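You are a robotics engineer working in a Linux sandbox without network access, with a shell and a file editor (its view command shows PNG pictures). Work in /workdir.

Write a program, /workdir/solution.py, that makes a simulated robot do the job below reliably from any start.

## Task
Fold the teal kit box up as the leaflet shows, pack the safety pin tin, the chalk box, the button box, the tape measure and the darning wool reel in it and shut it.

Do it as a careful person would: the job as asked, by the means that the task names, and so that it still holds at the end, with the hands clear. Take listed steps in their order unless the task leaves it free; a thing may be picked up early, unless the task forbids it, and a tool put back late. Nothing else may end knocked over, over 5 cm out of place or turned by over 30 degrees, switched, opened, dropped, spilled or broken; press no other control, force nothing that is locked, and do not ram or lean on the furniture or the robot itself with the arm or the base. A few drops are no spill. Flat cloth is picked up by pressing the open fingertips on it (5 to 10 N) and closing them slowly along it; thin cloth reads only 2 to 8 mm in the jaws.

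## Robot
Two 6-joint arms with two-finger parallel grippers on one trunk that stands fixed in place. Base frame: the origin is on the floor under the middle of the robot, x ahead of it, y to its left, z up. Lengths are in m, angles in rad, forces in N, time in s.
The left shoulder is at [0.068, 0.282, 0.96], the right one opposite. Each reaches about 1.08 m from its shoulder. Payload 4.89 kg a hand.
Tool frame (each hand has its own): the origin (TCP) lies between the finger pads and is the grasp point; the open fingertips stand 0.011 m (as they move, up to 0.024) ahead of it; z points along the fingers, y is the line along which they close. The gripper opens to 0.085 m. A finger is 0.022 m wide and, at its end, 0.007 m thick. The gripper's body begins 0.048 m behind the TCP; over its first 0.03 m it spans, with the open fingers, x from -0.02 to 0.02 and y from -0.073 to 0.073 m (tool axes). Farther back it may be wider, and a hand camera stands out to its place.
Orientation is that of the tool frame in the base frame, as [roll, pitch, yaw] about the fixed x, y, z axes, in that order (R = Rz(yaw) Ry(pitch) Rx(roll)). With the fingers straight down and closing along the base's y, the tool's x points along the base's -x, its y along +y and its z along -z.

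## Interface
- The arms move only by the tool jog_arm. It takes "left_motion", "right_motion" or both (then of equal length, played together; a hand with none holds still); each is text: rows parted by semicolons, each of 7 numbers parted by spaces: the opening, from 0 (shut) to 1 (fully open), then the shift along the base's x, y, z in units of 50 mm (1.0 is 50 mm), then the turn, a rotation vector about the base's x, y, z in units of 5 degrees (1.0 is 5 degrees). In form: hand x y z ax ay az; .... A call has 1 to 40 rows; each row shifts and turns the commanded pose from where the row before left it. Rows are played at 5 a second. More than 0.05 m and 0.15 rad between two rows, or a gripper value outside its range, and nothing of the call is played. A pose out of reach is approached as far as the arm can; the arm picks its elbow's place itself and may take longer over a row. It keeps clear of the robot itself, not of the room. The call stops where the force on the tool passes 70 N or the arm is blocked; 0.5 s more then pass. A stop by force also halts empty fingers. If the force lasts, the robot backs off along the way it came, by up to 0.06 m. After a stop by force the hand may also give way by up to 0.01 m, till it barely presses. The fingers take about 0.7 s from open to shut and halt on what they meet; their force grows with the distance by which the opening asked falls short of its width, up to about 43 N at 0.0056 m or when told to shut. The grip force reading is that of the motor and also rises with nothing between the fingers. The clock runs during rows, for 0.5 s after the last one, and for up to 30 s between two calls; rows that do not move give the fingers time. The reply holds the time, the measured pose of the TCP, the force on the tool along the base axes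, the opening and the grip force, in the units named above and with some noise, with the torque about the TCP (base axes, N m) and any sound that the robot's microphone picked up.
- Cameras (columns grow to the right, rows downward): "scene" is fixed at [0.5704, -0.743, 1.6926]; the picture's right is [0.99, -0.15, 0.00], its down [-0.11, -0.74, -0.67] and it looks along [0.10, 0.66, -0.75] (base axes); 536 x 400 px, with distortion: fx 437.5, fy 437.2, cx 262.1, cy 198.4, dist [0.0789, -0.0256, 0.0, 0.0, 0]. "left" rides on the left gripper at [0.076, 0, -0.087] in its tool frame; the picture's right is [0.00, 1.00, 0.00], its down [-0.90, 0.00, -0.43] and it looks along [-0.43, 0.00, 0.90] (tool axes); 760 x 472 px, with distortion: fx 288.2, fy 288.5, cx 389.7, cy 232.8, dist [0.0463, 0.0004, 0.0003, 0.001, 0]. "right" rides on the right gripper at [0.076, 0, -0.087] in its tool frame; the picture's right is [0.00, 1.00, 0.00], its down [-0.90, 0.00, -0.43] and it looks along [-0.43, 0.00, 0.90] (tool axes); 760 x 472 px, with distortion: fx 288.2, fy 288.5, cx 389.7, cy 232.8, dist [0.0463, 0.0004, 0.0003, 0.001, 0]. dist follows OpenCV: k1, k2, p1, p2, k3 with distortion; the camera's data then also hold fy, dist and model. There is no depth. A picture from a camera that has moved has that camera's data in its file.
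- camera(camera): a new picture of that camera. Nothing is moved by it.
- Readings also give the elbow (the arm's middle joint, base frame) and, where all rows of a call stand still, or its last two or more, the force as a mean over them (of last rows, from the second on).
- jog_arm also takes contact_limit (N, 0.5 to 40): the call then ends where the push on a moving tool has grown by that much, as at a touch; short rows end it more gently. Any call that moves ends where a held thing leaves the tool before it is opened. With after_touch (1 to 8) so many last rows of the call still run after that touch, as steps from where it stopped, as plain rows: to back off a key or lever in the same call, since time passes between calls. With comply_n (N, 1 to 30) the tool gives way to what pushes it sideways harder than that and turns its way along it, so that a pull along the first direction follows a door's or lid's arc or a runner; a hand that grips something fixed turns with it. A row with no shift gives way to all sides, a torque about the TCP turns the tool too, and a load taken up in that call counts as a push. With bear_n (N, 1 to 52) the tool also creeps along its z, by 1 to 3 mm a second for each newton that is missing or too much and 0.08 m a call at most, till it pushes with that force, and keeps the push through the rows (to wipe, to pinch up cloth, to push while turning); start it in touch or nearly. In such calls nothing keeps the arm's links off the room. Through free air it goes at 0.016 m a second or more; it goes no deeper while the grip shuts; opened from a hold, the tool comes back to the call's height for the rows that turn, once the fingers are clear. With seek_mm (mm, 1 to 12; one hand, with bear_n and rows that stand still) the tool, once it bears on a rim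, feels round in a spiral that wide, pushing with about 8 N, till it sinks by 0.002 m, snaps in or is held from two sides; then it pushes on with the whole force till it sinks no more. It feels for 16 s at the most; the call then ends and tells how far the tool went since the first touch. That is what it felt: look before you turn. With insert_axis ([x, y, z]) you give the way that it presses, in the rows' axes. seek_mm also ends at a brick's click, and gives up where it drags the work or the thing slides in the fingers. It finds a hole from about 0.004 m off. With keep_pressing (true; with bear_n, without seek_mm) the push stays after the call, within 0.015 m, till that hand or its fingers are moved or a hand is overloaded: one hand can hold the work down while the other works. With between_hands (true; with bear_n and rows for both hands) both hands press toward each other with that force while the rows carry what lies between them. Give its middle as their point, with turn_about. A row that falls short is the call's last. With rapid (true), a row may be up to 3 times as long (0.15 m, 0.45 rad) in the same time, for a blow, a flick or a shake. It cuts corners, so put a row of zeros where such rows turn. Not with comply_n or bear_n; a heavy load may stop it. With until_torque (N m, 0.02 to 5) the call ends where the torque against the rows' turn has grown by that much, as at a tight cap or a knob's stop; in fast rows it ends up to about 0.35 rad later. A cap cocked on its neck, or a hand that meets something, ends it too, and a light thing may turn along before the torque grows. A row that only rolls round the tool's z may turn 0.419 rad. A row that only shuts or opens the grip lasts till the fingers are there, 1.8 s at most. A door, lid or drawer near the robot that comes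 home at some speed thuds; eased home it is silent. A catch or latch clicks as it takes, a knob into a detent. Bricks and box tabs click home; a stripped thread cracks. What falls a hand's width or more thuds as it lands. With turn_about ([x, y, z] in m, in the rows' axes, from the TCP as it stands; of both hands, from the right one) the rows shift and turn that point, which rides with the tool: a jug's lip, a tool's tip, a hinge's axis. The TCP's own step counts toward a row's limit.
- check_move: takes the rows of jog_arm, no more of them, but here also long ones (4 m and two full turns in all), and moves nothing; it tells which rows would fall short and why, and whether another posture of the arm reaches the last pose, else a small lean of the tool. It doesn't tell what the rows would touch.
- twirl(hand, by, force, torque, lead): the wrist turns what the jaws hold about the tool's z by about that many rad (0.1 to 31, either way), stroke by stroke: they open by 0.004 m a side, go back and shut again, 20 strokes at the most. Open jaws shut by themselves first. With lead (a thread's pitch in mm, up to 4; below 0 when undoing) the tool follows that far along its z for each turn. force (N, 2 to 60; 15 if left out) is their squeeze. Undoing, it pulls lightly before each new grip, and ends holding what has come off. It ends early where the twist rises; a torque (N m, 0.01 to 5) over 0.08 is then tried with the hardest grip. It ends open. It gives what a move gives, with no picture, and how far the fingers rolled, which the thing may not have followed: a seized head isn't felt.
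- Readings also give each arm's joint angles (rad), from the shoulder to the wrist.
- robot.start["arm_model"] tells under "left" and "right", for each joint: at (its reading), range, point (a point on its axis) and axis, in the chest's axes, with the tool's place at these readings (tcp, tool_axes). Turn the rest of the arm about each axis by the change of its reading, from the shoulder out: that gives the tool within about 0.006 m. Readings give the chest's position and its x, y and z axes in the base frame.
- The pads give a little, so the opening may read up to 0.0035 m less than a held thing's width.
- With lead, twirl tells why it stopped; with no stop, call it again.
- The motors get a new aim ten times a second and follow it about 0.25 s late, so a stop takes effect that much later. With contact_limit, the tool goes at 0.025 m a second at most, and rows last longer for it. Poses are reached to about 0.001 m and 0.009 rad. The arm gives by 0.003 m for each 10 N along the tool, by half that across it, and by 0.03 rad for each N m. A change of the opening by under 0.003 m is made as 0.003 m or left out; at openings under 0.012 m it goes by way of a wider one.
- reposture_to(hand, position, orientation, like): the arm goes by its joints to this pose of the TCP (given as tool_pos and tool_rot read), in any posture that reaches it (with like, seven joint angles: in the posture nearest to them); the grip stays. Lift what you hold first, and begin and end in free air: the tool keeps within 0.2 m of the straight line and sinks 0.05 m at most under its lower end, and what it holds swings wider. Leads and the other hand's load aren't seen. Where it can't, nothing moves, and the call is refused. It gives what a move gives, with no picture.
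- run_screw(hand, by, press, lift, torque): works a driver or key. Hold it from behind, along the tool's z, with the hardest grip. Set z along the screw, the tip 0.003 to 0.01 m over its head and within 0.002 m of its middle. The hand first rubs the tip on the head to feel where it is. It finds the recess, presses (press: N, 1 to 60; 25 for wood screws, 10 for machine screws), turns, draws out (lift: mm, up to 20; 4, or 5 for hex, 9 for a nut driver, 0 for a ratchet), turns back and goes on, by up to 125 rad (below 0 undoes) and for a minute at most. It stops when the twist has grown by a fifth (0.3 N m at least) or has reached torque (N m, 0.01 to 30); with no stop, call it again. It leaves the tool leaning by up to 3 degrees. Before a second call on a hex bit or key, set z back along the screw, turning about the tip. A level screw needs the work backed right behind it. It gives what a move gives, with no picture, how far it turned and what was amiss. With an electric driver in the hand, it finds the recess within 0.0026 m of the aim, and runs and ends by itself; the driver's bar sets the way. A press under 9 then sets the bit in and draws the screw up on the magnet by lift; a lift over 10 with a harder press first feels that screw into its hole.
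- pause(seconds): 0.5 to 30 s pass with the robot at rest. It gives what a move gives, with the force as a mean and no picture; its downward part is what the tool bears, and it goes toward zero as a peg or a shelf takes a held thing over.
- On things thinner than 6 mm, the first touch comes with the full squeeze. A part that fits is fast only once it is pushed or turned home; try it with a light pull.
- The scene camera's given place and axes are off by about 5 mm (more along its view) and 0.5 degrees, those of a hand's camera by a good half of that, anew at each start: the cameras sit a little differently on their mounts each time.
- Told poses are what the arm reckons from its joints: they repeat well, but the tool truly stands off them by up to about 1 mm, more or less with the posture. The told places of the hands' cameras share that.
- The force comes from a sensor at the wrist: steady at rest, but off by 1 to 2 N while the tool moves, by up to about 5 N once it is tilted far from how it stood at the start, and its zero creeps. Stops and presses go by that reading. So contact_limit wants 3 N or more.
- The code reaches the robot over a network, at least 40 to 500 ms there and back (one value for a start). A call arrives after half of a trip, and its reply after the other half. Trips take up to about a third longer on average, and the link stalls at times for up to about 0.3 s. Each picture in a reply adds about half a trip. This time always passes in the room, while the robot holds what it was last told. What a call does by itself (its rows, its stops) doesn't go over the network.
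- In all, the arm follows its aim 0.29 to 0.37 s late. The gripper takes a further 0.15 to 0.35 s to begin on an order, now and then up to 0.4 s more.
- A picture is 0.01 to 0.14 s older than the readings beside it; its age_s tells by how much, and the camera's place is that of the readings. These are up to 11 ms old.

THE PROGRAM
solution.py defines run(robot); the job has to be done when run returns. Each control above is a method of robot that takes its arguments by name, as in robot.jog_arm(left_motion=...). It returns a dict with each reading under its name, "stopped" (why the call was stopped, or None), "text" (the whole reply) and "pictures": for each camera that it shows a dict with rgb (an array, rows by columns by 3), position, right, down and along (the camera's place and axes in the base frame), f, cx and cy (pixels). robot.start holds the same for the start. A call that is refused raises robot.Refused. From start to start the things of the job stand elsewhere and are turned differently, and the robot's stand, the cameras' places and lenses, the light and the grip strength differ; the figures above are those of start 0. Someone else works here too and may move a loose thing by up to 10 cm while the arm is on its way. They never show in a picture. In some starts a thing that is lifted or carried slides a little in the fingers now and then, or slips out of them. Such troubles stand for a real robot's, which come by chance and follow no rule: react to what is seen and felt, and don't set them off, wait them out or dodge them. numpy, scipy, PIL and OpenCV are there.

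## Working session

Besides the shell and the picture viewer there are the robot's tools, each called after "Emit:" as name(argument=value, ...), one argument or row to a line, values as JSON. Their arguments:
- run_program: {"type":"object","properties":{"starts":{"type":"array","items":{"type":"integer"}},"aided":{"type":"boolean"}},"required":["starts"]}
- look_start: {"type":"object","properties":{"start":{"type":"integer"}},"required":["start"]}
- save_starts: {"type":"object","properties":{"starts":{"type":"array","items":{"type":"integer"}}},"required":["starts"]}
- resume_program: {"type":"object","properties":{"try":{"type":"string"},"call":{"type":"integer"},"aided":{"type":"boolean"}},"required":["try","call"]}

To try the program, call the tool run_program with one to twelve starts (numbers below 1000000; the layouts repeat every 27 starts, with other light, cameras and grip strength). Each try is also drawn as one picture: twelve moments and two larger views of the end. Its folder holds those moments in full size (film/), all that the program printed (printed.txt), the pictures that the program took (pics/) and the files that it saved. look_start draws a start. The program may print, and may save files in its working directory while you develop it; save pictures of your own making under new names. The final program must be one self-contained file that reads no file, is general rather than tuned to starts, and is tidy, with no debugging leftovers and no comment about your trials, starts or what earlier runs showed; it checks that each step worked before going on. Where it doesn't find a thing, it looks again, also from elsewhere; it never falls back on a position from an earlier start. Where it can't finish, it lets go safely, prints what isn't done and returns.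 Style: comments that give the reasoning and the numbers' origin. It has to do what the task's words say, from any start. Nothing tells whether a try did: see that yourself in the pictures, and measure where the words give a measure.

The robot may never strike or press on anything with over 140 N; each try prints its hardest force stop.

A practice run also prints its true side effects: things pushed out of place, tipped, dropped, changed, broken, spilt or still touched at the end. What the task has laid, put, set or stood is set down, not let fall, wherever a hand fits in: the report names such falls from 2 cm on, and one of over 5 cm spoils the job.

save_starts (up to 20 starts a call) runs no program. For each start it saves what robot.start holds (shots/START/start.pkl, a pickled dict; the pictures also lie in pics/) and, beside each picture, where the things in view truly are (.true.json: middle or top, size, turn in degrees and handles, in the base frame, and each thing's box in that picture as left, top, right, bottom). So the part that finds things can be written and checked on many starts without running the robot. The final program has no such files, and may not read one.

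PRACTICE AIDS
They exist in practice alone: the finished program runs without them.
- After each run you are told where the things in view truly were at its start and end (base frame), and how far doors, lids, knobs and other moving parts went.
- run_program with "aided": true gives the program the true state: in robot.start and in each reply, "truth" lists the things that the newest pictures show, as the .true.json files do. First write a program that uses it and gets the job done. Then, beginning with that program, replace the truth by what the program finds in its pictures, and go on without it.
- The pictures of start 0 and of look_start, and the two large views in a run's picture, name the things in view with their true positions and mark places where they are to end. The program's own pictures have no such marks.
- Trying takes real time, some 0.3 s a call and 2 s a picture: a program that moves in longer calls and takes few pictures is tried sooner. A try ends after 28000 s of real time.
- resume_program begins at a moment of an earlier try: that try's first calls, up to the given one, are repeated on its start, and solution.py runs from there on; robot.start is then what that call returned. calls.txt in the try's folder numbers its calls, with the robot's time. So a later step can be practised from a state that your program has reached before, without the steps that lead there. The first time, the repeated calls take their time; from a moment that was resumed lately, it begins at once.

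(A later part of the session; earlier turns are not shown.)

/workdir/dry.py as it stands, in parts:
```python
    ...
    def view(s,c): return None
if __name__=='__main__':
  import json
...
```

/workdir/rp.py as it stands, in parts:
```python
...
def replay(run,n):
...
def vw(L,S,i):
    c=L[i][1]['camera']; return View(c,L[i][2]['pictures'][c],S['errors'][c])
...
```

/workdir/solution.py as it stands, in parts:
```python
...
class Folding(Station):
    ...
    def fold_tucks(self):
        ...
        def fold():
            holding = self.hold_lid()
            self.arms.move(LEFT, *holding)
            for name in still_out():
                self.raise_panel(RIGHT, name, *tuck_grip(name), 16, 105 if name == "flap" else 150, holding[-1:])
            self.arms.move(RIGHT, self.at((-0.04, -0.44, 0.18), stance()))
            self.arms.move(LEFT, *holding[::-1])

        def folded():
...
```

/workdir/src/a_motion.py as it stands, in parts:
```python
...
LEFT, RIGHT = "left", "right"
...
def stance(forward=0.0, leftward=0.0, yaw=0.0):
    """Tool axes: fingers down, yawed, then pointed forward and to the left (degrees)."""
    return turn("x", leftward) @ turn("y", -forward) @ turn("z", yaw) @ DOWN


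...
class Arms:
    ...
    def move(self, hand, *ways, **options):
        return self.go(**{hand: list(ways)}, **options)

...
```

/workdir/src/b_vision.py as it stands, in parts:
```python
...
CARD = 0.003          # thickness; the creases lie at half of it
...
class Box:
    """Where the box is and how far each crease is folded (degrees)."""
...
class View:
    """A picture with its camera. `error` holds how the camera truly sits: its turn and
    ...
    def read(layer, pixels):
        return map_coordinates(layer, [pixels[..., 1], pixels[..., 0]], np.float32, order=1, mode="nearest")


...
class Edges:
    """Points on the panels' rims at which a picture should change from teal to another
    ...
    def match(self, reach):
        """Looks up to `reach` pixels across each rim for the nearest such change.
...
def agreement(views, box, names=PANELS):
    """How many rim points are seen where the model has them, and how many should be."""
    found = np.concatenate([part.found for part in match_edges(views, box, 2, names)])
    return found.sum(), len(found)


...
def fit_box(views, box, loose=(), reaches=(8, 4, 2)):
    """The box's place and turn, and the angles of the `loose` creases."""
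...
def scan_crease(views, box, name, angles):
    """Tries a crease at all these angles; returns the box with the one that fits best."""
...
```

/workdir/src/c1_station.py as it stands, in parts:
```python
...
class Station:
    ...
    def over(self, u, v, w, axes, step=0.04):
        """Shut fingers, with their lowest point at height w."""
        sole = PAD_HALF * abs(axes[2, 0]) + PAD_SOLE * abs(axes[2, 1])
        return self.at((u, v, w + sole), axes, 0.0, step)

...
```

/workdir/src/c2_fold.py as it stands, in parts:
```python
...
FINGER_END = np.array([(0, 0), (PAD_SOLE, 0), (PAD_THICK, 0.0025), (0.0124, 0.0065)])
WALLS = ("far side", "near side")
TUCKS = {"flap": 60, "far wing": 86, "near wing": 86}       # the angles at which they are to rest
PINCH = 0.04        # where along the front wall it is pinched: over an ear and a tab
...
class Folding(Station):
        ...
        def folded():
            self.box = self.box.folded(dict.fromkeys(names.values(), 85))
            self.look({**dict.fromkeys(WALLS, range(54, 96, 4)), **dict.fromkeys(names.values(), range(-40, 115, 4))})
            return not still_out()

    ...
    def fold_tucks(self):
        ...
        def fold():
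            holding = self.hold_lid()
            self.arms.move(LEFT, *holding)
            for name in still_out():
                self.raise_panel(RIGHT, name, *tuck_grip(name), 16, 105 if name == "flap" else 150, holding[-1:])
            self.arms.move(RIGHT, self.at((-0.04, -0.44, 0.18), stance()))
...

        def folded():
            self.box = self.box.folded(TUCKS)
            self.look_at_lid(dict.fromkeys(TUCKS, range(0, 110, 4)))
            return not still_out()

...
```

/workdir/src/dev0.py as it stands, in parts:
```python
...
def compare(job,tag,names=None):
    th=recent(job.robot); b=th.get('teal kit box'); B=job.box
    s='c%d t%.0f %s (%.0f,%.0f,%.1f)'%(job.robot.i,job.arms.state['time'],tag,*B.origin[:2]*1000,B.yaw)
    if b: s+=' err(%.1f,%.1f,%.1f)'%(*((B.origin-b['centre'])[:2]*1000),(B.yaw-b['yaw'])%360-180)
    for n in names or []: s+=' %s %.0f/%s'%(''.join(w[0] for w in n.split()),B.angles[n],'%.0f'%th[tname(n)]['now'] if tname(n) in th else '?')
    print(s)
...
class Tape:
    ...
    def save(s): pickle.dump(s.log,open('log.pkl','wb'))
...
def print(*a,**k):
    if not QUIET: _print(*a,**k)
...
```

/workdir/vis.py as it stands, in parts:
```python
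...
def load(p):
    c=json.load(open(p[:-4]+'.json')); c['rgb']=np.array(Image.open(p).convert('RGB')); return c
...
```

Emit:
run_program(
  starts=[1,15,6,7,8],
  aided=true,
)

```text
start 1: the program ran to its end; ended at 699 s after 352 calls; force stops 0; side effects: none; picture: runs/046_start1/film.png
truly, at the start (base frame, m): teal kit box middle [0.765, -0.018, 0.91], turned 180.0 degrees; safety pin tin middle [0.765, 0.275, 0.918], turned -86.0 degrees; teal kit box inside top [0.765, -0.02, 0.912], turned 180.0 degrees; chalk box middle [0.68, 0.275, 0.917], turned -93.0 degrees; button box middle [0.72, -0.455, 0.918], turned -85.0 degrees; tape measure middle [0.85, 0.275, 0.918], turned -90.0 degrees; darning wool reel middle [0.82, -0.455, 0.919], turned -90.0 degrees; teal kit box right front ear middle [0.652, 0.094, 0.91], turned to -0.0 degrees (shut 90.0, open 0.0); teal kit box right lid wing middle [0.662, -0.243, 0.91], turned to 0.0 degrees (shut 90.0, open 0.0); teal kit box right back ear middle [0.652, -0.131, 0.91], turned to 0.0 degrees (shut 90.0, open 0.0); teal kit box inner wall middle [0.765, 0.154, 0.91], turned to -0.0 degrees (shut 90.0, open 0.0); teal kit box wall top middle [0.765, 0.125, 0.91], turned to -0.0 degrees (shut 90.0, open 0.0); teal kit box right side middle [0.652, -0.018, 0.91], turned to -0.0 degrees (shut 90.0, open 0.0); teal kit box front wall middle [0.765, 0.095, 0.91], turned to -0.0 degrees (shut 90.0, open 0.0); teal kit box lid middle [0.765, -0.24, 0.91], turned to 0.0 degrees (shut 90.0, open 0.0); teal kit box lid flap middle [0.765, -0.343, 0.91], turned to 0.0 degrees (shut 90.0, open 0.0)
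truly, at the end (base frame, m): teal kit box middle [0.729, -0.019, 0.91], turned -179.0 degrees; teal kit box wall top middle [0.728, 0.064, 0.963], turned to 93.4 degrees (shut 90.0, open 0.0); teal kit box front wall middle [0.728, 0.068, 0.937], turned to 89.5 degrees (shut 90.0, open 0.0); teal kit box right front ear middle [0.671, 0.063, 0.937], turned to 89.6 degrees (shut 90.0, open 0.0); teal kit box lid flap middle [0.728, 0.056, 0.941], turned to 87.2 degrees (shut 90.0, open 0.0); teal kit box inner wall middle [0.728, 0.06, 0.937], turned to 85.8 degrees (shut 90.0, open 0.0); teal kit box back wall middle [0.73, -0.107, 0.937], turned to 87.6 degrees (shut 90.0, open 0.0); teal kit box right back ear middle [0.673, -0.103, 0.937], turned to 89.5 degrees (shut 90.0, open 0.0); teal kit box lid middle [0.729, -0.026, 0.963], turned to 92.5 degrees (shut 90.0, open 0.0); teal kit box right lid wing middle [0.646, -0.024, 0.943], turned to 88.0 degrees (shut 90.0, open 0.0); teal kit box right side middle [0.642, -0.02, 0.937], turned to 89.6 degrees (shut 90.0, open 0.0); teal kit box left lid wing middle [0.812, -0.022, 0.943], turned to 88.0 degrees (shut 90.0, open 0.0); teal kit box left side middle [0.816, -0.018, 0.937], turned to 89.6 degrees (shut 90.0, open 0.0); black project board middle [0.766, -0.09, 0.904], turned -90.0 degrees; leaflet middle [1.071, 0.019, 1.037], turned -85.0 degrees; clothes brush middle [0.96, 0.41, 0.918], turned -176.0 degrees
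truly, parts that move: teal kit box right front ear turns from 90 (shut) to 0 (open) degrees: -0 at the start, -44.3 to 148 on the way, 89.6 at the end; teal kit box right lid wing turns from 90 (shut) to 0 (open) degrees: 0 at the start, 0 to 146.8 on the way, 88 at the end; teal kit box right back ear turns from 90 (shut) to 0 (open) degrees: 0 at the start, -44.3 to 146.6 on the way, 89.5 at the end; teal kit box inner wall turns from 90 (shut) to 0 (open) degrees: -0 at the start, -0 to 108.9 on the way, 85.8 at the end; teal kit box wall top turns from 90 (shut) to 0 (open) degrees: -0 at the start, -0 to 97.9 on the way, 93.4 at the end; teal kit box right side turns from 90 (shut) to 0 (open) degrees: -0 at the start, -0 to 151 on the way, 89.6 at the end; teal kit box front wall turns from 90 (shut) to 0 (open) degrees: -0 at the start, -0 to 90.6 on the way, 89.5 at the end; teal kit box lid turns from 90 (shut) to 0 (open) degrees: 0 at the start, -0.1 to 92.5 on the way, 92.5 at the end
c32 t70 403/426 (720,-19,0.4) err(-0.4,0.2,0.4) fs 89/? ffe -28/-28 fbe -28/-28
c44 t105 370/488 (722,-19,1.0) err(-0.9,0.2,-0.0) ns 86/? nfe -3/-19 nbe -20/-19
c56 t143 411/483 (722,-19,1.0) err(-0.6,0.1,-0.0) fs 89/? ns 91/? nbe 84/84 fbe 83/84
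c69 t183 427/469 (723,-19,0.6) err(-0.6,0.0,-0.4) fs 88/? ns 90/? ffe 84/85 nfe -1/84
c77 t208 383/405 (724,-19,0.7) err(-1.1,0.1,-0.3) fs 89/? ns 86/? ffe 84/84 nfe 84/84
== call 77 ears
c97 t260 391/425 (724,-20,0.7) err(-1.1,-0.4,-0.3) fw 90/90
clicks 2
c114 t314 252/341 (726,-20,0.8) err(-1.1,-0.4,-0.2) bw 43/? l -2/? nw 11/? f 3/-0
c147 t404 353/415 (728,-21,0.8) err(-1.1,-0.6,-0.2) bw 30/? l 3/? f 60/60 fw 86/? nw 85/?
== call 147 open
c178 l safet [ 0 46  9] m4 t0 e[ 0  1 -2]
c226 l chalk [-4 -4 12] m2 t0 e[-1  1  1]
c256 l butto [  0 -50  11] m3 t0 e[ 0  1 -1]
c285 l tape  [55 -2 12] m4 t0 e[-1  0  0]
c307 l tape  [47 -5 12] m3 t0 e[-1  0  0]
c336 l darni [-49  -3  13] m3 t0 e[0 0 1]
== call 339 packed
== call 352 end

start 15: the program ran to its end; ended at 582 s after 316 calls; force stops 0; side effects: none; picture: runs/046_start15/film.png
truly, at the start (base frame, m): teal kit box middle [0.71, 0.046, 0.91], turned -180.0 degrees; safety pin tin middle [0.71, 0.339, 0.918], turned -86.0 degrees; teal kit box inside top [0.71, 0.044, 0.912], turned -180.0 degrees; chalk box middle [0.625, 0.339, 0.917], turned -93.0 degrees; button box middle [0.666, -0.391, 0.918], turned -85.0 degrees; tape measure middle [0.795, 0.339, 0.918], turned -90.0 degrees; darning wool reel middle [0.766, -0.391, 0.919], turned -90.0 degrees; teal kit box right lid wing middle [0.608, -0.179, 0.91], turned to 0.0 degrees (shut 90.0, open 0.0); teal kit box right back ear middle [0.598, -0.067, 0.91], turned to 0.0 degrees (shut 90.0, open 0.0); teal kit box lid middle [0.711, -0.175, 0.91], turned to 0.0 degrees (shut 90.0, open 0.0); teal kit box back wall middle [0.711, -0.067, 0.91], turned to -0.0 degrees (shut 90.0, open 0.0); teal kit box right side middle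 [0.597, 0.046, 0.91], turned to -0.0 degrees (shut 90.0, open 0.0); black project board middle [0.711, -0.026, 0.904], turned -90.0 degrees; teal kit box lid flap middle [0.711, -0.279, 0.91], turned to 0.0 degrees (shut 90.0, open 0.0); teal kit box left lid wing middle [0.813, -0.179, 0.91], turned to 0.0 degrees (shut 90.0, open 0.0); teal kit box left back ear middle [0.824, -0.066, 0.91], turned to 0.0 degrees (shut 90.0, open 0.0)
truly, at the end (base frame, m): teal kit box middle [0.675, 0.048, 0.91], turned -179.0 degrees; teal kit box wall top middle [0.674, 0.132, 0.963], turned to 94.2 degrees (shut 90.0, open 0.0); teal kit box front wall middle [0.674, 0.135, 0.937], turned to 89.5 degrees (shut 90.0, open 0.0); teal kit box lid flap middle [0.674, 0.124, 0.941], turned to 85.9 degrees (shut 90.0, open 0.0); teal kit box right front ear middle [0.617, 0.131, 0.937], turned to 89.6 degrees (shut 90.0, open 0.0); teal kit box inner wall middle [0.674, 0.129, 0.937], turned to 86.3 degrees (shut 90.0, open 0.0); teal kit box back wall middle [0.675, -0.039, 0.937], turned to 87.6 degrees (shut 90.0, open 0.0); teal kit box right back ear middle [0.618, -0.036, 0.937], turned to 89.5 degrees (shut 90.0, open 0.0); teal kit box lid middle [0.675, 0.041, 0.963], turned to 92.6 degrees (shut 90.0, open 0.0); teal kit box right lid wing middle [0.592, 0.044, 0.943], turned to 88.0 degrees (shut 90.0, open 0.0); teal kit box right side middle [0.588, 0.048, 0.937], turned to 89.7 degrees (shut 90.0, open 0.0); teal kit box left lid wing middle [0.757, 0.045, 0.943], turned to 88.0 degrees (shut 90.0, open 0.0); black project board middle [0.712, -0.026, 0.904], turned -90.0 degrees; teal kit box left side middle [0.761, 0.049, 0.937], turned to 89.7 degrees (shut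 90.0, open 0.0); leaflet middle [0.983, 0.006, 1.037], turned -89.0 degrees; clothes brush middle [0.91, 0.46, 0.918], turned -176.0 degrees
truly, parts that move: teal kit box right lid wing turns from 90 (shut) to 0 (open) degrees: 0 at the start, 0 to 149.4 on the way, 88 at the end; teal kit box right back ear turns from 90 (shut) to 0 (open) degrees: 0 at the start, -53.7 to 146.9 on the way, 89.5 at the end; teal kit box lid turns from 90 (shut) to 0 (open) degrees: 0 at the start, 0 to 92.6 on the way, 92.6 at the end; teal kit box back wall turns from 90 (shut) to 0 (open) degrees: -0 at the start, -0.1 to 90.5 on the way, 87.6 at the end; teal kit box right side turns from 90 (shut) to 0 (open) degrees: -0 at the start, -0 to 153.5 on the way, 89.7 at the end; teal kit box lid flap turns from 90 (shut) to 0 (open) degrees: 0 at the start, 0 to 106.7 on the way, 85.9 at the end; teal kit box left lid wing turns from 90 (shut) to 0 (open) degrees: 0 at the start, 0 to 147.3 on the way, 88 at the end; teal kit box left back ear turns from 90 (shut) to 0 (open) degrees: 0 at the start, -54 to 147.2 on the way, 89.5 at the end
c32 t64 430/438 (667,46,0.7) err(1.1,0.9,-0.3) fs 88/? ffe -25/-24 fbe -24/-24
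c44 t96 378/454 (669,46,1.0) err(1.0,0.9,-0.0) ns 88/? nfe -26/-25 nbe -25/-25
c57 t135 374/469 (670,46,1.0) err(0.5,0.7,-0.0) fs 87/? ns 87/? nbe 84/86 fbe 84/85
c69 t171 369/406 (670,46,1.0) err(1.2,0.8,0.0) fs 88/? ns 86/? ffe 83/83 nfe 83/83
== call 69 ears
c90 t220 364/447 (670,47,0.7) err(0.9,0.5,-0.3) fw 91/90
clicks 2
c107 t270 271/410 (673,47,0.9) err(0.3,0.7,-0.1) bw 37/? l 8/? nw 18/? f 1/0
c136 t348 330/408 (675,46,0.7) err(0.6,0.2,-0.3) bw 30/? l 3/? f 60/60 fw 85/? nw 86/?
== call 136 open
c167 l safet [ 1 47  9] m4 t0 e[ 2  1 -2]
c215 l chalk [-3 -4 12] m1 t0 e[1 2 1]
c244 l butto [  0 -52  12] m3 t0 e[0 1 1]
c272 l tape  [47 -3 12] m3 t0 e[0 1 0]
c301 l darni [-50  -3  13] m3 t0 e[1 1 1]
== call 304 packed
== call 316 end

start 6: the program ran to its end; ended at 366 s after 137 calls; force stops 0; side effects: none; picture: runs/046_start6/film.png
truly, at the start (base frame, m): teal kit box middle [0.715, 0.031, 0.91], turned 180.0 degrees; safety pin tin middle [0.715, 0.325, 0.918], turned -86.0 degrees; teal kit box inside top [0.715, 0.03, 0.912], turned 180.0 degrees; chalk box middle [0.63, 0.325, 0.917], turned -93.0 degrees; button box middle [0.67, -0.405, 0.918], turned -85.0 degrees; tape measure middle [0.8, 0.325, 0.918], turned -90.0 degrees; darning wool reel middle [0.77, -0.405, 0.919], turned -90.0 degrees; teal kit box right lid wing middle [0.612, -0.193, 0.91], turned to 0.0 degrees (shut 90.0, open 0.0); teal kit box lid flap middle [0.715, -0.293, 0.91], turned to 0.0 degrees (shut 90.0, open 0.0); teal kit box lid middle [0.715, -0.19, 0.91], turned to 0.0 degrees (shut 90.0, open 0.0); teal kit box right back ear middle [0.602, -0.081, 0.91], turned to 0.0 degrees (shut 90.0, open 0.0); teal kit box right front ear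 middle [0.602, 0.144, 0.91], turned to -0.0 degrees (shut 90.0, open 0.0); teal kit box back wall middle [0.715, -0.082, 0.91], turned to -0.0 degrees (shut 90.0, open 0.0); teal kit box left lid wing middle [0.818, -0.193, 0.91], turned to 0.0 degrees (shut 90.0, open 0.0); teal kit box right side middle [0.602, 0.031, 0.91], turned to -0.0 degrees (shut 90.0, open 0.0); teal kit box inner wall middle [0.715, 0.204, 0.91], turned to -0.0 degrees (shut 90.0, open 0.0)
truly, at the end (base frame, m): teal kit box middle [0.68, 0.017, 0.954], turned -180.0 degrees; safety pin tin middle [0.717, 0.324, 0.918], turned -86.0 degrees; teal kit box inside top [0.68, 0.015, 0.955], turned -180.0 degrees; chalk box middle [0.632, 0.324, 0.917], turned -93.0 degrees; button box middle [0.671, -0.406, 0.918], turned -85.0 degrees; tape measure middle [0.802, 0.324, 0.918], turned -90.0 degrees; darning wool reel middle [0.771, -0.406, 0.919], turned -90.0 degrees; teal kit box wall top middle [0.68, 0.063, 1.042], turned to 88.6 degrees (shut 90.0, open 0.0); teal kit box front wall middle [0.68, 0.079, 1.021], turned to 89.5 degrees (shut 90.0, open 0.0); teal kit box right side middle [0.593, 0.003, 0.977], turned to 89.1 degrees (shut 90.0, open 0.0); teal kit box left side middle [0.767, 0.004, 0.977], turned to 89.1 degrees (shut 90.0, open 0.0); teal kit box lid flap middle [0.682, -0.285, 0.931], turned to 59.2 degrees (shut 90.0, open 0.0); teal kit box right back ear middle [0.623, -0.071, 0.934], turned to 83.7 degrees (shut 90.0, open 0.0); teal kit box right lid wing middle [0.597, -0.196, 0.932], turned to 84.7 degrees (shut 90.0, open 0.0); black project board middle [0.717, -0.041, 0.904], turned -90.0 degrees; teal kit box left back ear middle [0.738, -0.071, 0.934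], turned to 83.7 degrees (shut 90.0, open 0.0)
truly, parts that move: teal kit box right lid wing turns from 90 (shut) to 0 (open) degrees: 0 at the start, 0 to 146.5 on the way, 84.7 at the end; teal kit box lid flap turns from 90 (shut) to 0 (open) degrees: 0 at the start, 0 to 105 on the way, 59.2 at the end; teal kit box lid turns from 90 (shut) to 0 (open) degrees: 0 at the start, -0.1 to 12.2 on the way, 0.4 at the end; teal kit box right back ear turns from 90 (shut) to 0 (open) degrees: 0 at the start, -56.1 to 144.7 on the way, 83.7 at the end; teal kit box right front ear turns from 90 (shut) to 0 (open) degrees: -0 at the start, -56.2 to 145.7 on the way, 89.6 at the end; teal kit box back wall turns from 90 (shut) to 0 (open) degrees: -0 at the start, -0 to 90.5 on the way, 30.3 at the end; teal kit box left lid wing turns from 90 (shut) to 0 (open) degrees: 0 at the start, 0 to 148.5 on the way, 85.8 at the end; teal kit box right side turns from 90 (shut) to 0 (open) degrees: -0 at the start, -0 to 154.2 on the way, 89.1 at the end
c32 t66 434/444 (672,31,0.2) err(1.2,0.3,0.2) fs 87/? ffe -15/-15 fbe -15/-15
c44 t98 365/450 (674,31,0.6) err(0.9,-0.3,-0.4) ns 88/? nfe -28/-27 nbe -27/-27
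c56 t136 347/406 (674,31,0.7) err(0.4,-0.1,-0.3) fs 86/? ns 88/? nbe 82/83 fbe 81/81
c68 t172 340/412 (675,31,0.7) err(1.0,-0.2,-0.3) fs 87/? ns 85/? ffe 83/84 nfe 83/84
== call 68 ears
c89 t220 403/444 (675,31,0.6) err(0.7,-0.2,-0.4) fw 90/90
clicks 2
c106 t272 297/368 (678,30,0.4) err(0.2,0.3,-0.6) bw 38/? l 4/? nw 26/? f -1/1
c134 t351 34/344 NOFIT (678,30,0.4) err(-1.8,13.3,0.4) bw 38/? l 4/? f 60/59 fw 86/? nw 86/?
c137 t365 44/465 NOFIT (678,30,0.4) err(-1.8,13.3,0.4) bw 38/? l 4/? f 60/59 fw 86/? nw 86/?
FAILED c137 the box was not made out
== call 137 end

start 7: the program ran to its end; ended at 609 s after 313 calls; force stops 0; side effects: none; picture: runs/046_start7/film.png
truly, at the start (base frame, m): teal kit box middle [0.715, 0.032, 0.91], turned 180.0 degrees; safety pin tin middle [0.715, 0.325, 0.918], turned -86.0 degrees; teal kit box inside top [0.715, 0.03, 0.912], turned 180.0 degrees; chalk box middle [0.63, 0.325, 0.917], turned -93.0 degrees; button box middle [0.67, -0.405, 0.918], turned -85.0 degrees; tape measure middle [0.8, 0.325, 0.918], turned -90.0 degrees; darning wool reel middle [0.77, -0.405, 0.919], turned -90.0 degrees; teal kit box right back ear middle [0.602, -0.081, 0.91], turned to 0.0 degrees (shut 90.0, open 0.0); teal kit box right lid wing middle [0.612, -0.193, 0.91], turned to 0.0 degrees (shut 90.0, open 0.0); teal kit box right front ear middle [0.602, 0.144, 0.91], turned to -0.0 degrees (shut 90.0, open 0.0); teal kit box right side middle [0.602, 0.032, 0.91], turned to -0.0 degrees (shut 90.0, open 0.0); teal kit box inner wall middle [0.715, 0.204, 0.91], turned to -0.0 degrees (shut 90.0, open 0.0); teal kit box wall top middle [0.715, 0.175, 0.91], turned to -0.0 degrees (shut 90.0, open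 0.0); teal kit box back wall middle [0.715, -0.082, 0.91], turned to -0.0 degrees (shut 90.0, open 0.0); teal kit box front wall middle [0.715, 0.145, 0.91], turned to -0.0 degrees (shut 90.0, open 0.0); teal kit box lid middle [0.715, -0.19, 0.91], turned to 0.0 degrees (shut 90.0, open 0.0)
truly, at the end (base frame, m): teal kit box middle [0.682, 0.033, 0.91], turned -179.0 degrees; teal kit box wall top middle [0.68, 0.116, 0.963], turned to 93.7 degrees (shut 90.0, open 0.0); teal kit box front wall middle [0.68, 0.12, 0.937], turned to 89.5 degrees (shut 90.0, open 0.0); teal kit box lid flap middle [0.68, 0.108, 0.941], turned to 86.8 degrees (shut 90.0, open 0.0); teal kit box right front ear middle [0.623, 0.115, 0.937], turned to 89.6 degrees (shut 90.0, open 0.0); teal kit box inner wall middle [0.68, 0.113, 0.937], turned to 85.8 degrees (shut 90.0, open 0.0); teal kit box back wall middle [0.683, -0.055, 0.937], turned to 87.6 degrees (shut 90.0, open 0.0); teal kit box lid middle [0.682, 0.026, 0.963], turned to 92.6 degrees (shut 90.0, open 0.0); teal kit box right back ear middle [0.626, -0.052, 0.937], turned to 89.5 degrees (shut 90.0, open 0.0); teal kit box right lid wing middle [0.599, 0.028, 0.943], turned to 88.0 degrees (shut 90.0, open 0.0); teal kit box right side middle [0.595, 0.031, 0.937], turned to 89.8 degrees (shut 90.0, open 0.0); teal kit box left lid wing middle [0.765, 0.03, 0.943], turned to 88.0 degrees (shut 90.0, open 0.0); teal kit box left side middle [0.768, 0.034, 0.937], turned to 89.6 degrees (shut 90.0, open 0.0); black project board middle [0.716, -0.04, 0.904], turned -90.0 degrees; leaflet middle [0.988, 0.013, 1.037], turned -92.0 degrees; clothes brush middle [0.91, 0.46, 0.918], turned -176.0 degrees
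truly, parts that move: teal kit box right back ear turns from 90 (shut) to 0 (open) degrees: 0 at the start, -57.5 to 145.8 on the way, 89.5 at the end; teal kit box right lid wing turns from 90 (shut) to 0 (open) degrees: 0 at the start, 0 to 147.2 on the way, 88 at the end; teal kit box right front ear turns from 90 (shut) to 0 (open) degrees: -0 at the start, -57.6 to 145.7 on the way, 89.6 at the end; teal kit box right side turns from 90 (shut) to 0 (open) degrees: -0 at the start, -0 to 154.6 on the way, 89.8 at the end; teal kit box inner wall turns from 90 (shut) to 0 (open) degrees: -0 at the start, -0 to 108.9 on the way, 85.8 at the end; teal kit box wall top turns from 90 (shut) to 0 (open) degrees: -0 at the start, -0 to 98 on the way, 93.7 at the end; teal kit box back wall turns from 90 (shut) to 0 (open) degrees: -0 at the start, -0 to 90.5 on the way, 87.6 at the end; teal kit box front wall turns from 90 (shut) to 0 (open) degrees: -0 at the start, -0 to 90.7 on the way, 89.5 at the end
c32 t67 442/453 (672,31,0.3) err(1.4,-1.1,0.3) fs 87/? ffe -18/-17 fbe -17/-17
c43 t98 410/481 (674,31,0.5) err(0.9,-0.5,-0.5) ns 89/? nfe -29/-28 nbe -28/-28
c56 t137 366/468 (674,31,0.6) err(0.4,-1.1,-0.4) fs 87/? ns 87/? nbe 84/85 fbe 82/83
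c68 t175 340/403 (675,31,0.6) err(0.8,-0.4,-0.4) fs 87/? ns 85/? ffe 83/84 nfe 83/84
== call 68 ears
c87 t222 413/444 (675,30,0.5) err(1.1,-0.8,-0.5) fw 90/90
clicks 2
c104 t275 308/379 (680,30,1.3) err(0.2,-0.8,0.3) bw 39/? l 3/? nw 27/? f 2/0
c133 t356 352/433 (683,30,1.1) err(0.7,-1.0,0.1) bw 29/? l 4/? f 59/59 fw 86/? nw 86/?
== call 133 open
c164 l safet [ 2 45  9] m4 t0 e[ 2  0 -2]
c212 l chalk [-2 -6 12] m1 t0 e[1 1 1]
c241 l butto [  1 -55  12] m3 t0 e[ 1 -1  0]
c269 l tape  [47 -4 12] m3 t0 e[0 0 0]
c298 l darni [-50  -4  13] m3 t0 e[2 0 0]
== call 301 packed
== call 313 end

start 8: the program ran to its end; ended at 650 s after 316 calls; force stops 0; side effects: none; picture: runs/046_start8/film.png
truly, at the start (base frame, m): teal kit box middle [0.765, 0.082, 0.91], turned 180.0 degrees; safety pin tin middle [0.765, 0.375, 0.918], turned -86.0 degrees; teal kit box inside top [0.765, 0.08, 0.912], turned 180.0 degrees; chalk box middle [0.68, 0.375, 0.917], turned -93.0 degrees; button box middle [0.72, -0.355, 0.918], turned -85.0 degrees; tape measure middle [0.85, 0.375, 0.918], turned -90.0 degrees; darning wool reel middle [0.82, -0.355, 0.919], turned -90.0 degrees; teal kit box right back ear middle [0.652, -0.031, 0.91], turned to 0.0 degrees (shut 90.0, open 0.0); teal kit box right lid wing middle [0.662, -0.143, 0.91], turned to 0.0 degrees (shut 90.0, open 0.0); teal kit box right side middle [0.652, 0.082, 0.91], turned to -0.0 degrees (shut 90.0, open 0.0); teal kit box right front ear middle [0.652, 0.194, 0.91], turned to -0.0 degrees (shut 90.0, open 0.0); teal kit box lid middle [0.765, -0.14, 0.91], turned to 0.0 degrees (shut 90.0, open 0.0); teal kit box back wall middle [0.765, -0.032, 0.91], turned to -0.0 degrees (shut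 90.0, open 0.0); black project board middle [0.765, 0.01, 0.904], turned -90.0 degrees; teal kit box lid flap middle [0.765, -0.243, 0.91], turned to 0.0 degrees (shut 90.0, open 0.0); teal kit box inner wall middle [0.765, 0.254, 0.91], turned to -0.0 degrees (shut 90.0, open 0.0)
truly, at the end (base frame, m): teal kit box middle [0.73, 0.082, 0.91], turned -179.0 degrees; teal kit box wall top middle [0.729, 0.166, 0.963], turned to 91.8 degrees (shut 90.0, open 0.0); teal kit box front wall middle [0.729, 0.169, 0.937], turned to 89.5 degrees (shut 90.0, open 0.0); teal kit box lid flap middle [0.729, 0.158, 0.941], turned to 86.8 degrees (shut 90.0, open 0.0); teal kit box right front ear middle [0.671, 0.165, 0.937], turned to 89.6 degrees (shut 90.0, open 0.0); teal kit box inner wall middle [0.729, 0.162, 0.937], turned to 87.9 degrees (shut 90.0, open 0.0); teal kit box back wall middle [0.731, -0.005, 0.937], turned to 87.7 degrees (shut 90.0, open 0.0); teal kit box lid middle [0.73, 0.075, 0.963], turned to 92.4 degrees (shut 90.0, open 0.0); teal kit box right back ear middle [0.673, -0.002, 0.937], turned to 89.5 degrees (shut 90.0, open 0.0); teal kit box right lid wing middle [0.647, 0.078, 0.943], turned to 88.0 degrees (shut 90.0, open 0.0); teal kit box right side middle [0.643, 0.081, 0.937], turned to 89.4 degrees (shut 90.0, open 0.0); teal kit box left lid wing middle [0.812, 0.08, 0.943], turned to 88.0 degrees (shut 90.0, open 0.0); teal kit box left side middle [0.816, 0.083, 0.937], turned to 89.4 degrees (shut 90.0, open 0.0); black project board middle [0.766, 0.01, 0.904], turned -90.0 degrees; leaflet middle [1.069, 0.099, 1.037], turned -97.0 degrees; clothes brush middle [0.96, 0.51, 0.918], turned -176.0 degrees
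truly, parts that move: teal kit box right back ear turns from 90 (shut) to 0 (open) degrees: 0 at the start, -46.6 to 144.8 on the way, 89.5 at the end; teal kit box right lid wing turns from 90 (shut) to 0 (open) degrees: 0 at the start, 0 to 145.7 on the way, 88 at the end; teal kit box right side turns from 90 (shut) to 0 (open) degrees: -0 at the start, -0 to 151.6 on the way, 89.4 at the end; teal kit box right front ear turns from 90 (shut) to 0 (open) degrees: -0 at the start, -46.6 to 148.6 on the way, 89.6 at the end; teal kit box lid turns from 90 (shut) to 0 (open) degrees: 0 at the start, -0.1 to 92.4 on the way, 92.4 at the end; teal kit box back wall turns from 90 (shut) to 0 (open) degrees: -0 at the start, -0 to 90.5 on the way, 87.7 at the end; teal kit box lid flap turns from 90 (shut) to 0 (open) degrees: 0 at the start, 0 to 106.1 on the way, 86.8 at the end; teal kit box inner wall turns from 90 (shut) to 0 (open) degrees: -0 at the start, -0 to 115.4 on the way, 87.9 at the end
c32 t70 442/452 (720,80,0.2) err(0.1,-1.5,0.2) fs 88/? ffe -21/-20 fbe -20/-20
c44 t104 374/455 (722,80,0.5) err(-0.4,-1.5,-0.5) ns 87/? nfe -22/-21 nbe -21/-21
c56 t142 382/504 (722,80,0.5) err(0.2,-1.5,-0.5) fs 88/? ns 86/? nbe 82/83 fbe 81/83
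c68 t181 366/424 (722,80,0.6) err(-0.5,-1.5,-0.4) fs 89/? ns 85/? ffe 84/85 nfe 84/85
== call 68 ears
c88 t235 420/455 (724,79,0.2) err(-0.2,-1.2,0.2) fw 91/90
clicks 2
c105 t290 125/398 NOFIT (724,79,0.2) err(-4.2,-2.2,-0.8) bw 38/? l 0/? nw 0/? f 0/0
c108 t301 411/474 (727,79,0.8) err(-0.8,-1.8,-0.2) bw 37/? l 7/? nw 30/? f 0/0
c136 t382 333/457 (730,79,0.7) err(0.5,-1.1,-0.3) bw 29/? l 4/? f 57/58 fw 87/? nw 85/?
== call 136 open
c167 l safet [ 2 45  9] m4 t0 e[ 1 -1 -3]
c215 l chalk [-3 -5 12] m1 t0 e[1 0 1]
c244 l butto [  0 -53  12] m3 t0 e[ 1 -1  0]
c272 l tape  [47 -5 12] m3 t0 e[-1  0  0]
c301 l darni [-48  -4  13] m8 t0 e[2 0 0]
== call 304 packed
== call 316 end
```

```bash
cd /workdir
python3 - <<'E'
s=open('src/c2_fold.py').read()
old='''            self.arms.move(LEFT, *holding[::-1])
'''
new='''            # Tipped up, the box is nearly in balance: a finger on its floor brings it down again.
            self.arms.move(LEFT, *holding[::-1], self.over(0, -0.045, 0.1, stance()),
                           self.over(0, -0.045, 0.05, stance()), self.over(0, -0.04, CARD, stance(), 0.008))
'''
assert old in s
open('src/c2_fold.py','w').write(s.replace(old,new))
E
cat > v/t8.py <<'E'
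exec(open('rp.py').read())
L,S=replay('046_start1',67)
views=[vw(L,S,i) for i in (68,69)]
b=Box(*S['box']); print({k:round(v) for k,v in b.angles.items()})
b=fit_box(views,b,reaches=(12,6))
for n in ('far side','near side'): b=scan_crease(views,b,n,range(54,96,4))
print([(a,*agreement(views,b.folded({'near front ear':a}),['near front ear'])) for a in range(-40,115,8)])
print([(a,*agreement(views,b.folded({'far front ear':a}),['far front ear'])) for a in range(-40,115,8)])
from PIL import Image
def draw(v,b):
    im=v.rgb.astype(np.uint8).copy()
    e=Edges(v,b); f=e.match(2)
    for p,ok in zip(e.pixels,f): cv2.circle(im,tuple(np.round(p).astype(int).tolist()),1,(255,255,0) if ok else (255,0,0),-1)
    return im
top=np.hstack([draw(v,b.folded({'near front ear':0})) for v in views])
L,S=replay('046_start8',103)
views=[vw(L,S,i) for i in (104,105)]
b=Box(*S['box']); b1=fit_box(views,b,reaches=(12,6)); print(b.origin*1000,b1.origin*1000,b1.yaw,agreement(views,b1))
b2=b1
for n,a in {"back wall": range(0, 100, 3), "lid": range(-10, 100, 4),"near wing": range(0, 60, 4)}.items(): b2=scan_crease(views,b2,n,a); print(n,b2.angles[n],agreement(views,b2))
b3=fit_box(views,b2,['back wall','lid','near wing','flap'],(6,3,2)); print(b3.origin*1000,b3.yaw,agreement(views,b3))
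Image.fromarray(np.vstack([top,np.hstack([draw(v,b3) for v in views])])).save('v/a.png')
E
python3 v/t8.py
```

```text
{'floor': 0, 'front wall': 0, 'ridge': 0, 'inner wall': 0, 'far tab': 0, 'near tab': 0, 'back wall': 0, 'lid': 0, 'flap': 0, 'far side': 89, 'near side': 91, 'far wing': 0, 'near wing': 0, 'far front ear': 85, 'far back ear': 83, 'near front ear': 85, 'near back ear': 84}
[(-40, np.int64(1), 30), (-32, np.int64(1), 29), (-24, np.int64(2), 28), (-16, np.int64(2), 11), (-8, np.int64(5), 6), (0, np.int64(21), 34), (8, np.int64(5), 16), (16, np.int64(4), 15), (24, np.int64(3), 14), (32, np.int64(3), 14), (40, np.int64(2), 13), (48, np.int64(2), 13), (56, np.int64(1), 13), (64, np.int64(4), 17), (72, np.int64(5), 16), (80, np.int64(9), 16), (88, np.int64(8), 15), (96, np.int64(3), 14), (104, np.int64(1), 13), (112, np.int64(1), 14)]
[(-40, np.int64(1), 45), (-32, np.int64(0), 49), (-24, np.int64(0), 55), (-16, np.int64(0), 48), (-8, np.int64(0), 37), (0, np.int64(0), 29), (8, np.int64(0), 25), (16, np.int64(0), 22), (24, np.int64(0), 19), (32, np.int64(0), 20), (40, np.int64(0), 25), (48, np.int64(5), 25), (56, np.int64(8), 26), (64, np.int64(9), 27), (72, np.int64(2), 14), (80, np.int64(24), 36), (88, np.int64(23), 38), (96, np.int64(11), 46), (104, np.int64(9), 47), (112, np.int64(9), 46)]
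[723.7904  78.8157 909.2988] [727.2781  79.8818 909.2988] 1.0702583579024447 (np.int64(188), 430)
back wall 39 (np.int64(191), 425)
lid 2 (np.int64(192), 421)
near wing 36 (np.int64(205), 402)
[727.0813  79.7429 909.2988] 0.8049300436833443 (np.int64(227), 351)
```

View /workdir/v/a.png

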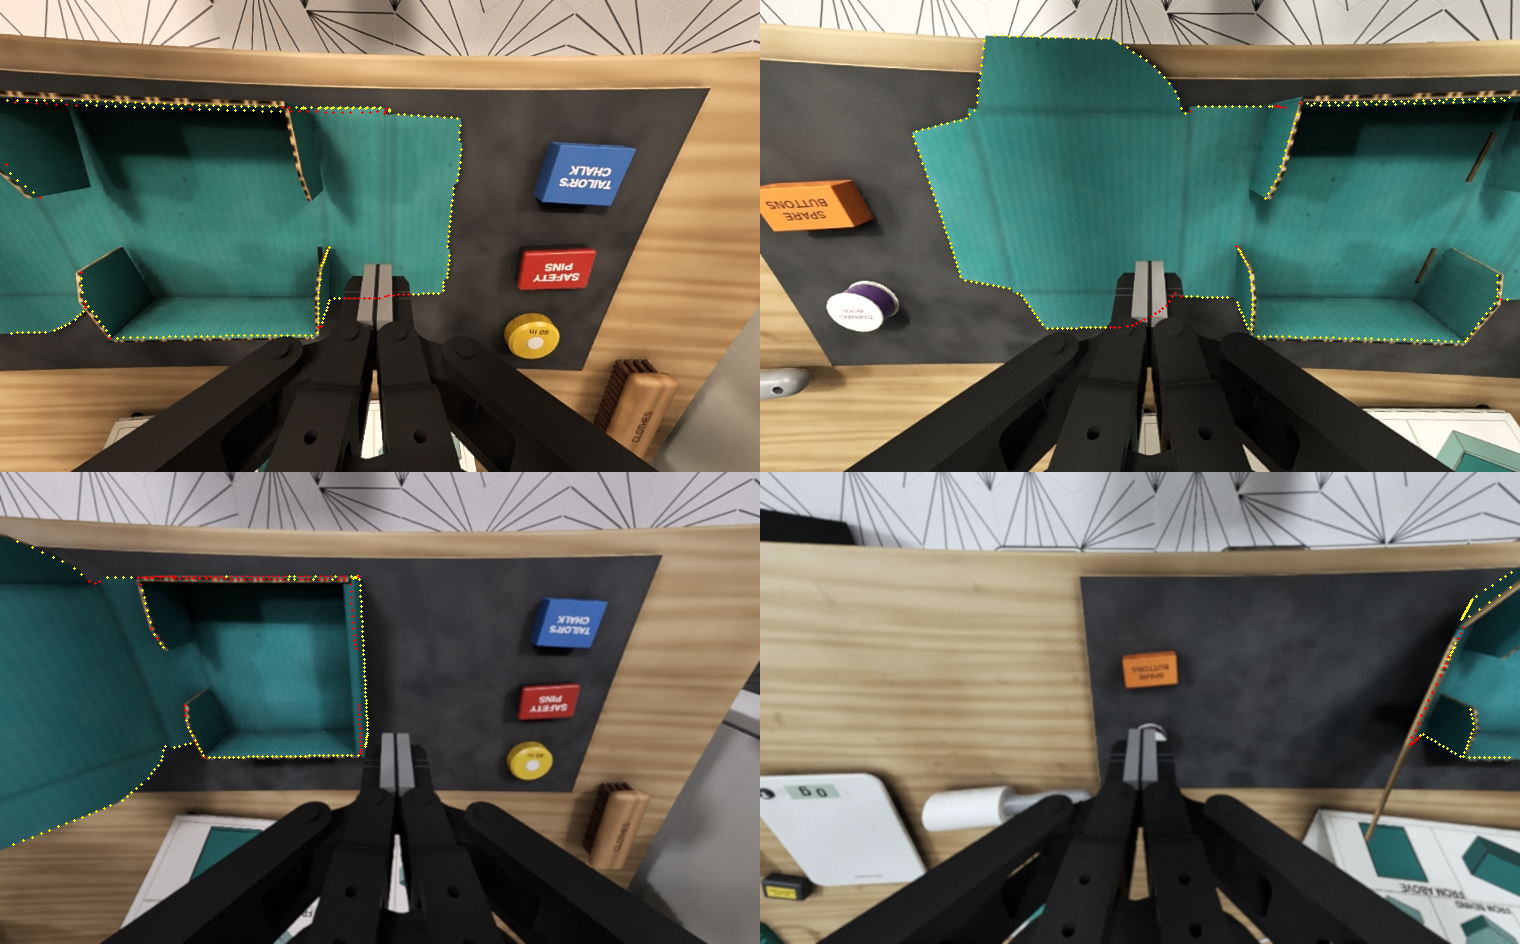

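```bash
cd /workdir; cat > v/looks.py <<'E'
"""dump every place_box call of a run: python3 v/looks.py RUN"""
import pickle,sys,io,contextlib
run=sys.argv[1]
L=pickle.load(open('/workdir/runs/%s/log.pkl'%run,'rb'))
G={}; exec(open('/workdir/runs/%s/solution.py'%run).read(),G)
class R:
    start=L[0][2]; Refused=KeyError
out=[]; pb=G['Station'].place_box; vw=G['Station'].view
def view(s,c):
    v=vw(s,c); v.call=s.robot.i; return v
def place(s,views,scans=None,loose=()):
    rec=dict(views=[(v.call,v.camera,s.errors[v.camera],v.hidden.copy()) for v in views],box=(s.box.origin,s.box.yaw,dict(s.box.angles)),scans=scans,loose=loose)
    ok=pb(s,views,scans,loose); rec['res']=(ok,s.box.origin,s.box.yaw,dict(s.box.angles)); out.append(rec); return ok
G['Station'].view=view; G['Station'].place_box=place
with contextlib.redirect_stdout(io.StringIO()): G['dev'](G['Tape'](R(),run,len(L)-1))
for r in out:
    r['pics']=[L[c][2]['pictures'][cam] for c,cam,_,_ in r['views']]
    r['truth']={t['name']:t for c,_,_,_ in r['views'] for t in L[c][2].get('truth',[])}
pickle.dump(out,open('/workdir/v/looks_%s.pkl'%run,'wb'))
print(run,len(out),[r['views'][0][0] for r in out if not r['scans']])
E
nproc; for r in 046_start1 046_start8 046_start7 046_start15 046_start6 044_start0 044_start2 044_start22 044_start29; do OMP_NUM_THREADS=1 python3 v/looks.py $r & done; wait
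```

```text
2
044_start22 12 [19, 135, 257, 300, 312]
044_start29 12 [19, 135, 201, 299, 311]
046_start15 12 [19, 139, 261, 303, 315]
044_start2 13 [19, 140, 161, 227, 325, 337]
046_start7 12 [19, 136, 258, 300, 312]
046_start6 9 [19]
046_start1 13 [19, 150, 273, 338, 351]
044_start0 13 [19, 146, 268, 310, 322]
046_start8 13 [19, 139, 261, 303, 315]
```

```bash
cd /workdir; cat > v/t9.py <<'E'
exec(open('rp.py').read())
import time
SHORT={'far side':'left side','near side':'right side','ridge':'wall top','flap':'lid flap','far wing':'left lid wing','near wing':'right lid wing'}
def tname(n): return 'teal kit box '+SHORT.get(n,n.replace('far','left').replace('near','right'))
def load(run):
    for r in pickle.load(open('v/looks_%s.pkl'%run,'rb')):
        r['v']=[]
        for (c,cam,err,hid),p in zip(r['views'],r['pics']):
            v=View(cam,p,err); v.hidden=hid; r['v'].append(v)
        yield r
def err(r,o,yaw):
    b=r['truth'].get('teal kit box')
    return '(%.1f,%.1f,%.1f)'%(*((o-b['centre'])[:2]*1000),(yaw-b['yaw'])%360-180) if b else '?'
if __name__=='__main__':
  for f in sorted(glob.glob('v/looks_*.pkl')):
    run=f[8:-4]
    for r in load(run):
        if r['scans'] or r['views'][0][0]<100: continue
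        b0=Box(*r['box']); ok,o,y,a=r['res']; b1=Box(o,y,a)
        print(run,r['views'][0][0],len(r['v']),ok,err(r,b0.origin,b0.yaw),'->',err(r,o,y),[tuple(map(int,agreement([v],b0))) for v in r['v']],[tuple(map(int,agreement([v],b1))) for v in r['v']],'bw %.0f l %.0f'%(a['back wall'],a['lid']))
E
python3 v/t9.py | cut -c1-150
```

```text
044_start0 146 2 True (-1.2,-1.3,0.1) -> (-1.5,-2.6,0.2) [(84, 100), (4, 32)] [(84, 97), (3, 34)] bw 39 l -1
044_start0 268 2 True (-1.5,-2.6,0.2) -> (-1.6,1.5,-0.2) [(21, 77), (3, 32)] [(53, 74), (3, 32)] bw 37 l -1
044_start0 310 1 True (-1.6,1.5,-0.2) -> (-0.1,1.9,-0.2) [(75, 88)] [(79, 88)] bw 35 l -1
044_start0 322 2 True (-0.1,0.9,-0.2) -> (-2.1,-0.6,0.0) [(170, 228), (202, 238)] [(192, 229), (207, 224)] bw 88 l 91
044_start2 140 2 True (1.6,-0.7,0.2) -> (2.1,-1.4,0.4) [(80, 97), (8, 34)] [(79, 96), (9, 34)] bw 39 l -1
044_start2 161 2 True (2.1,-1.4,0.4) -> (2.1,-1.4,0.3) [(81, 97), (3, 34)] [(81, 97), (3, 34)] bw 38 l -1
044_start2 227 2 True (2.1,-1.4,0.3) -> (2.1,1.7,-0.2) [(39, 93), (11, 33)] [(73, 97), (12, 34)] bw 37 l -1
044_start2 325 1 True (2.1,1.7,-0.2) -> (2.8,1.2,0.2) [(76, 87)] [(80, 89)] bw 35 l -1
044_start2 337 2 True (2.8,-1.8,0.2) -> (1.0,-0.9,0.4) [(153, 219), (206, 247)] [(173, 225), (203, 236)] bw 91 l 89
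044_start22 135 2 True (0.9,-1.1,0.0) -> (-0.1,-1.7,0.1) [(77, 112), (12, 30)] [(81, 97), (12, 30)] bw 39 l -1
044_start22 257 2 True (-0.1,-1.7,0.1) -> (0.5,1.3,-0.1) [(19, 74), (10, 30)] [(50, 75), (13, 30)] bw 37 l -1
044_start22 300 1 True (0.5,1.3,-0.1) -> (1.0,1.3,-0.0) [(75, 91)] [(77, 92)] bw 36 l -1
044_start22 312 2 True (1.0,-0.7,-0.0) -> (0.0,-1.4,-0.2) [(189, 228), (202, 244)] [(189, 225), (202, 227)] bw 89 l 91
044_start29 135 2 True (0.0,-0.6,0.3) -> (-1.4,-1.3,0.3) [(83, 112), (3, 29)] [(80, 96), (2, 28)] bw 38 l -0
044_start29 201 2 True (-1.4,-1.3,0.3) -> (0.5,2.5,0.0) [(48, 97), (0, 29)] [(75, 101), (0, 0)] bw 36 l -0
044_start29 299 1 True (0.5,2.5,0.0) -> (0.2,1.7,0.1) [(82, 93)] [(82, 93)] bw 37 l -0
044_start29 311 2 True (0.2,-1.3,0.1) -> (-0.9,-0.4,0.2) [(209, 228), (202, 236)] [(208, 229), (206, 225)] bw 88 l 92
046_start1 150 2 True (-1.1,-0.6,-0.2) -> (-1.4,-1.6,-0.3) [(88, 112), (19, 19)] [(87, 111), (19, 19)] bw 30 l 3
046_start1 273 2 True (-1.4,-1.6,-0.3) -> (-0.9,1.5,-0.5) [(23, 78), (19, 19)] [(63, 79), (19, 19)] bw 30 l 3
046_start1 338 1 True (-0.9,1.5,-0.5) -> (-0.6,1.1,-0.4) [(81, 95)] [(83, 95)] bw 29 l 3
046_start1 351 2 True (-0.6,0.1,-0.4) -> (-1.1,-0.6,-0.3) [(210, 228), (195, 234)] [(210, 226), (203, 226)] bw 88 l 92
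046_start15 139 2 True (0.6,0.2,-0.3) -> (1.2,-0.4,-0.4) [(93, 113), (20, 20)] [(95, 113), (20, 20)] bw 30 l 3
046_start15 261 2 True (1.2,0.6,-0.4) -> (0.8,3.3,-0.5) [(28, 74), (19, 19)] [(62, 75), (19, 19)] bw 30 l 3
046_start15 303 1 True (0.8,3.3,-0.5) -> (1.0,3.5,-0.5) [(82, 95)] [(81, 94)] bw 29 l 3
046_start15 315 2 True (0.0,0.5,-0.5) -> (0.1,1.0,-0.4) [(210, 228), (212, 242)] [(209, 228), (211, 227)] bw 88 l 92
046_start7 136 2 True (0.7,-1.0,0.1) -> (0.1,-1.7,0.0) [(101, 117), (21, 21)] [(99, 116), (20, 20)] bw 29 l 4
046_start7 258 2 True (0.1,-1.7,0.0) -> (1.1,1.1,-0.1) [(20, 77), (21, 21)] [(62, 76), (21, 21)] bw 29 l 4
046_start7 300 1 True (1.1,1.1,-0.1) -> (0.9,1.2,-0.0) [(78, 92)] [(77, 93)] bw 28 l 4
046_start7 312 2 True (0.9,-0.8,-0.0) -> (0.4,-1.2,-0.1) [(211, 227), (210, 240)] [(210, 228), (211, 225)] bw 88 l 92
046_start8 139 2 True (0.5,-1.1,-0.3) -> (-0.5,-1.6,-0.3) [(94, 103), (22, 22)] [(98, 104), (22, 22)] bw 29 l 4
046_start8 261 2 True (-0.5,-1.6,-0.3) -> (0.6,2.1,-0.4) [(19, 70), (23, 23)] [(62, 76), (22, 23)] bw 28 l 4
046_start8 303 1 True (0.6,2.1,-0.4) -> (0.8,1.7,-0.4) [(83, 94)] [(86, 95)] bw 28 l 4
046_start8 315 2 True (-0.2,-0.3,-0.4) -> (-1.5,-1.3,-0.5) [(210, 228), (198, 245)] [(209, 226), (204, 232)] bw 88 l 91
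```

```bash
cd /workdir; cat > v/t10.py <<'E'
__name__='x'; exec(open('v/t9.py').read())
from PIL import Image
def draw(v,b):
    im=cv2.resize(np.clip(v.rgb*1.5,0,255).astype(np.uint8),None,fx=2,fy=2)
    e=Edges(v,b); f=e.match(2)
    for p,ok in zip(e.pixels,f): cv2.circle(im,tuple(np.round(p*2+.5).astype(int).tolist()),2,(255,255,0) if ok else (255,0,0),-1)
    return im[:760,200:1400]
for r in load('046_start8'):
    if r['views'][0][0]==261:
        t=r['truth']['teal kit box']; b=Box(*r['box']); print(t['centre'],b.origin*1000,{k:round(v) for k,v in b.angles.items()})
        print([(n[13:],t['now']) for n,t in r['truth'].items() if 'now' in t])
        Image.fromarray(draw(r['v'][0],b)).save('v/a.png')
E
python3 v/t10.py
```

```text
[0.729, 0.08, 0.91] [728.5  78.4 909.3] {'floor': 0, 'front wall': 91, 'ridge': 90, 'inner wall': 90, 'far tab': 0, 'near tab': 0, 'back wall': 29, 'lid': 4, 'flap': 57, 'far side': 90, 'near side': 90, 'far wing': 87, 'near wing': 85, 'far front ear': 90, 'far back ear': 81, 'near front ear': 90, 'near back ear': 82}
[('left side', 89.3), ('left back ear', 83.7), ('wall top', 91.3), ('left front ear', 89.6), ('inner wall', 87.9), ('front wall', 89.5), ('back wall', 28.4), ('right back ear', 83.7)]
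```

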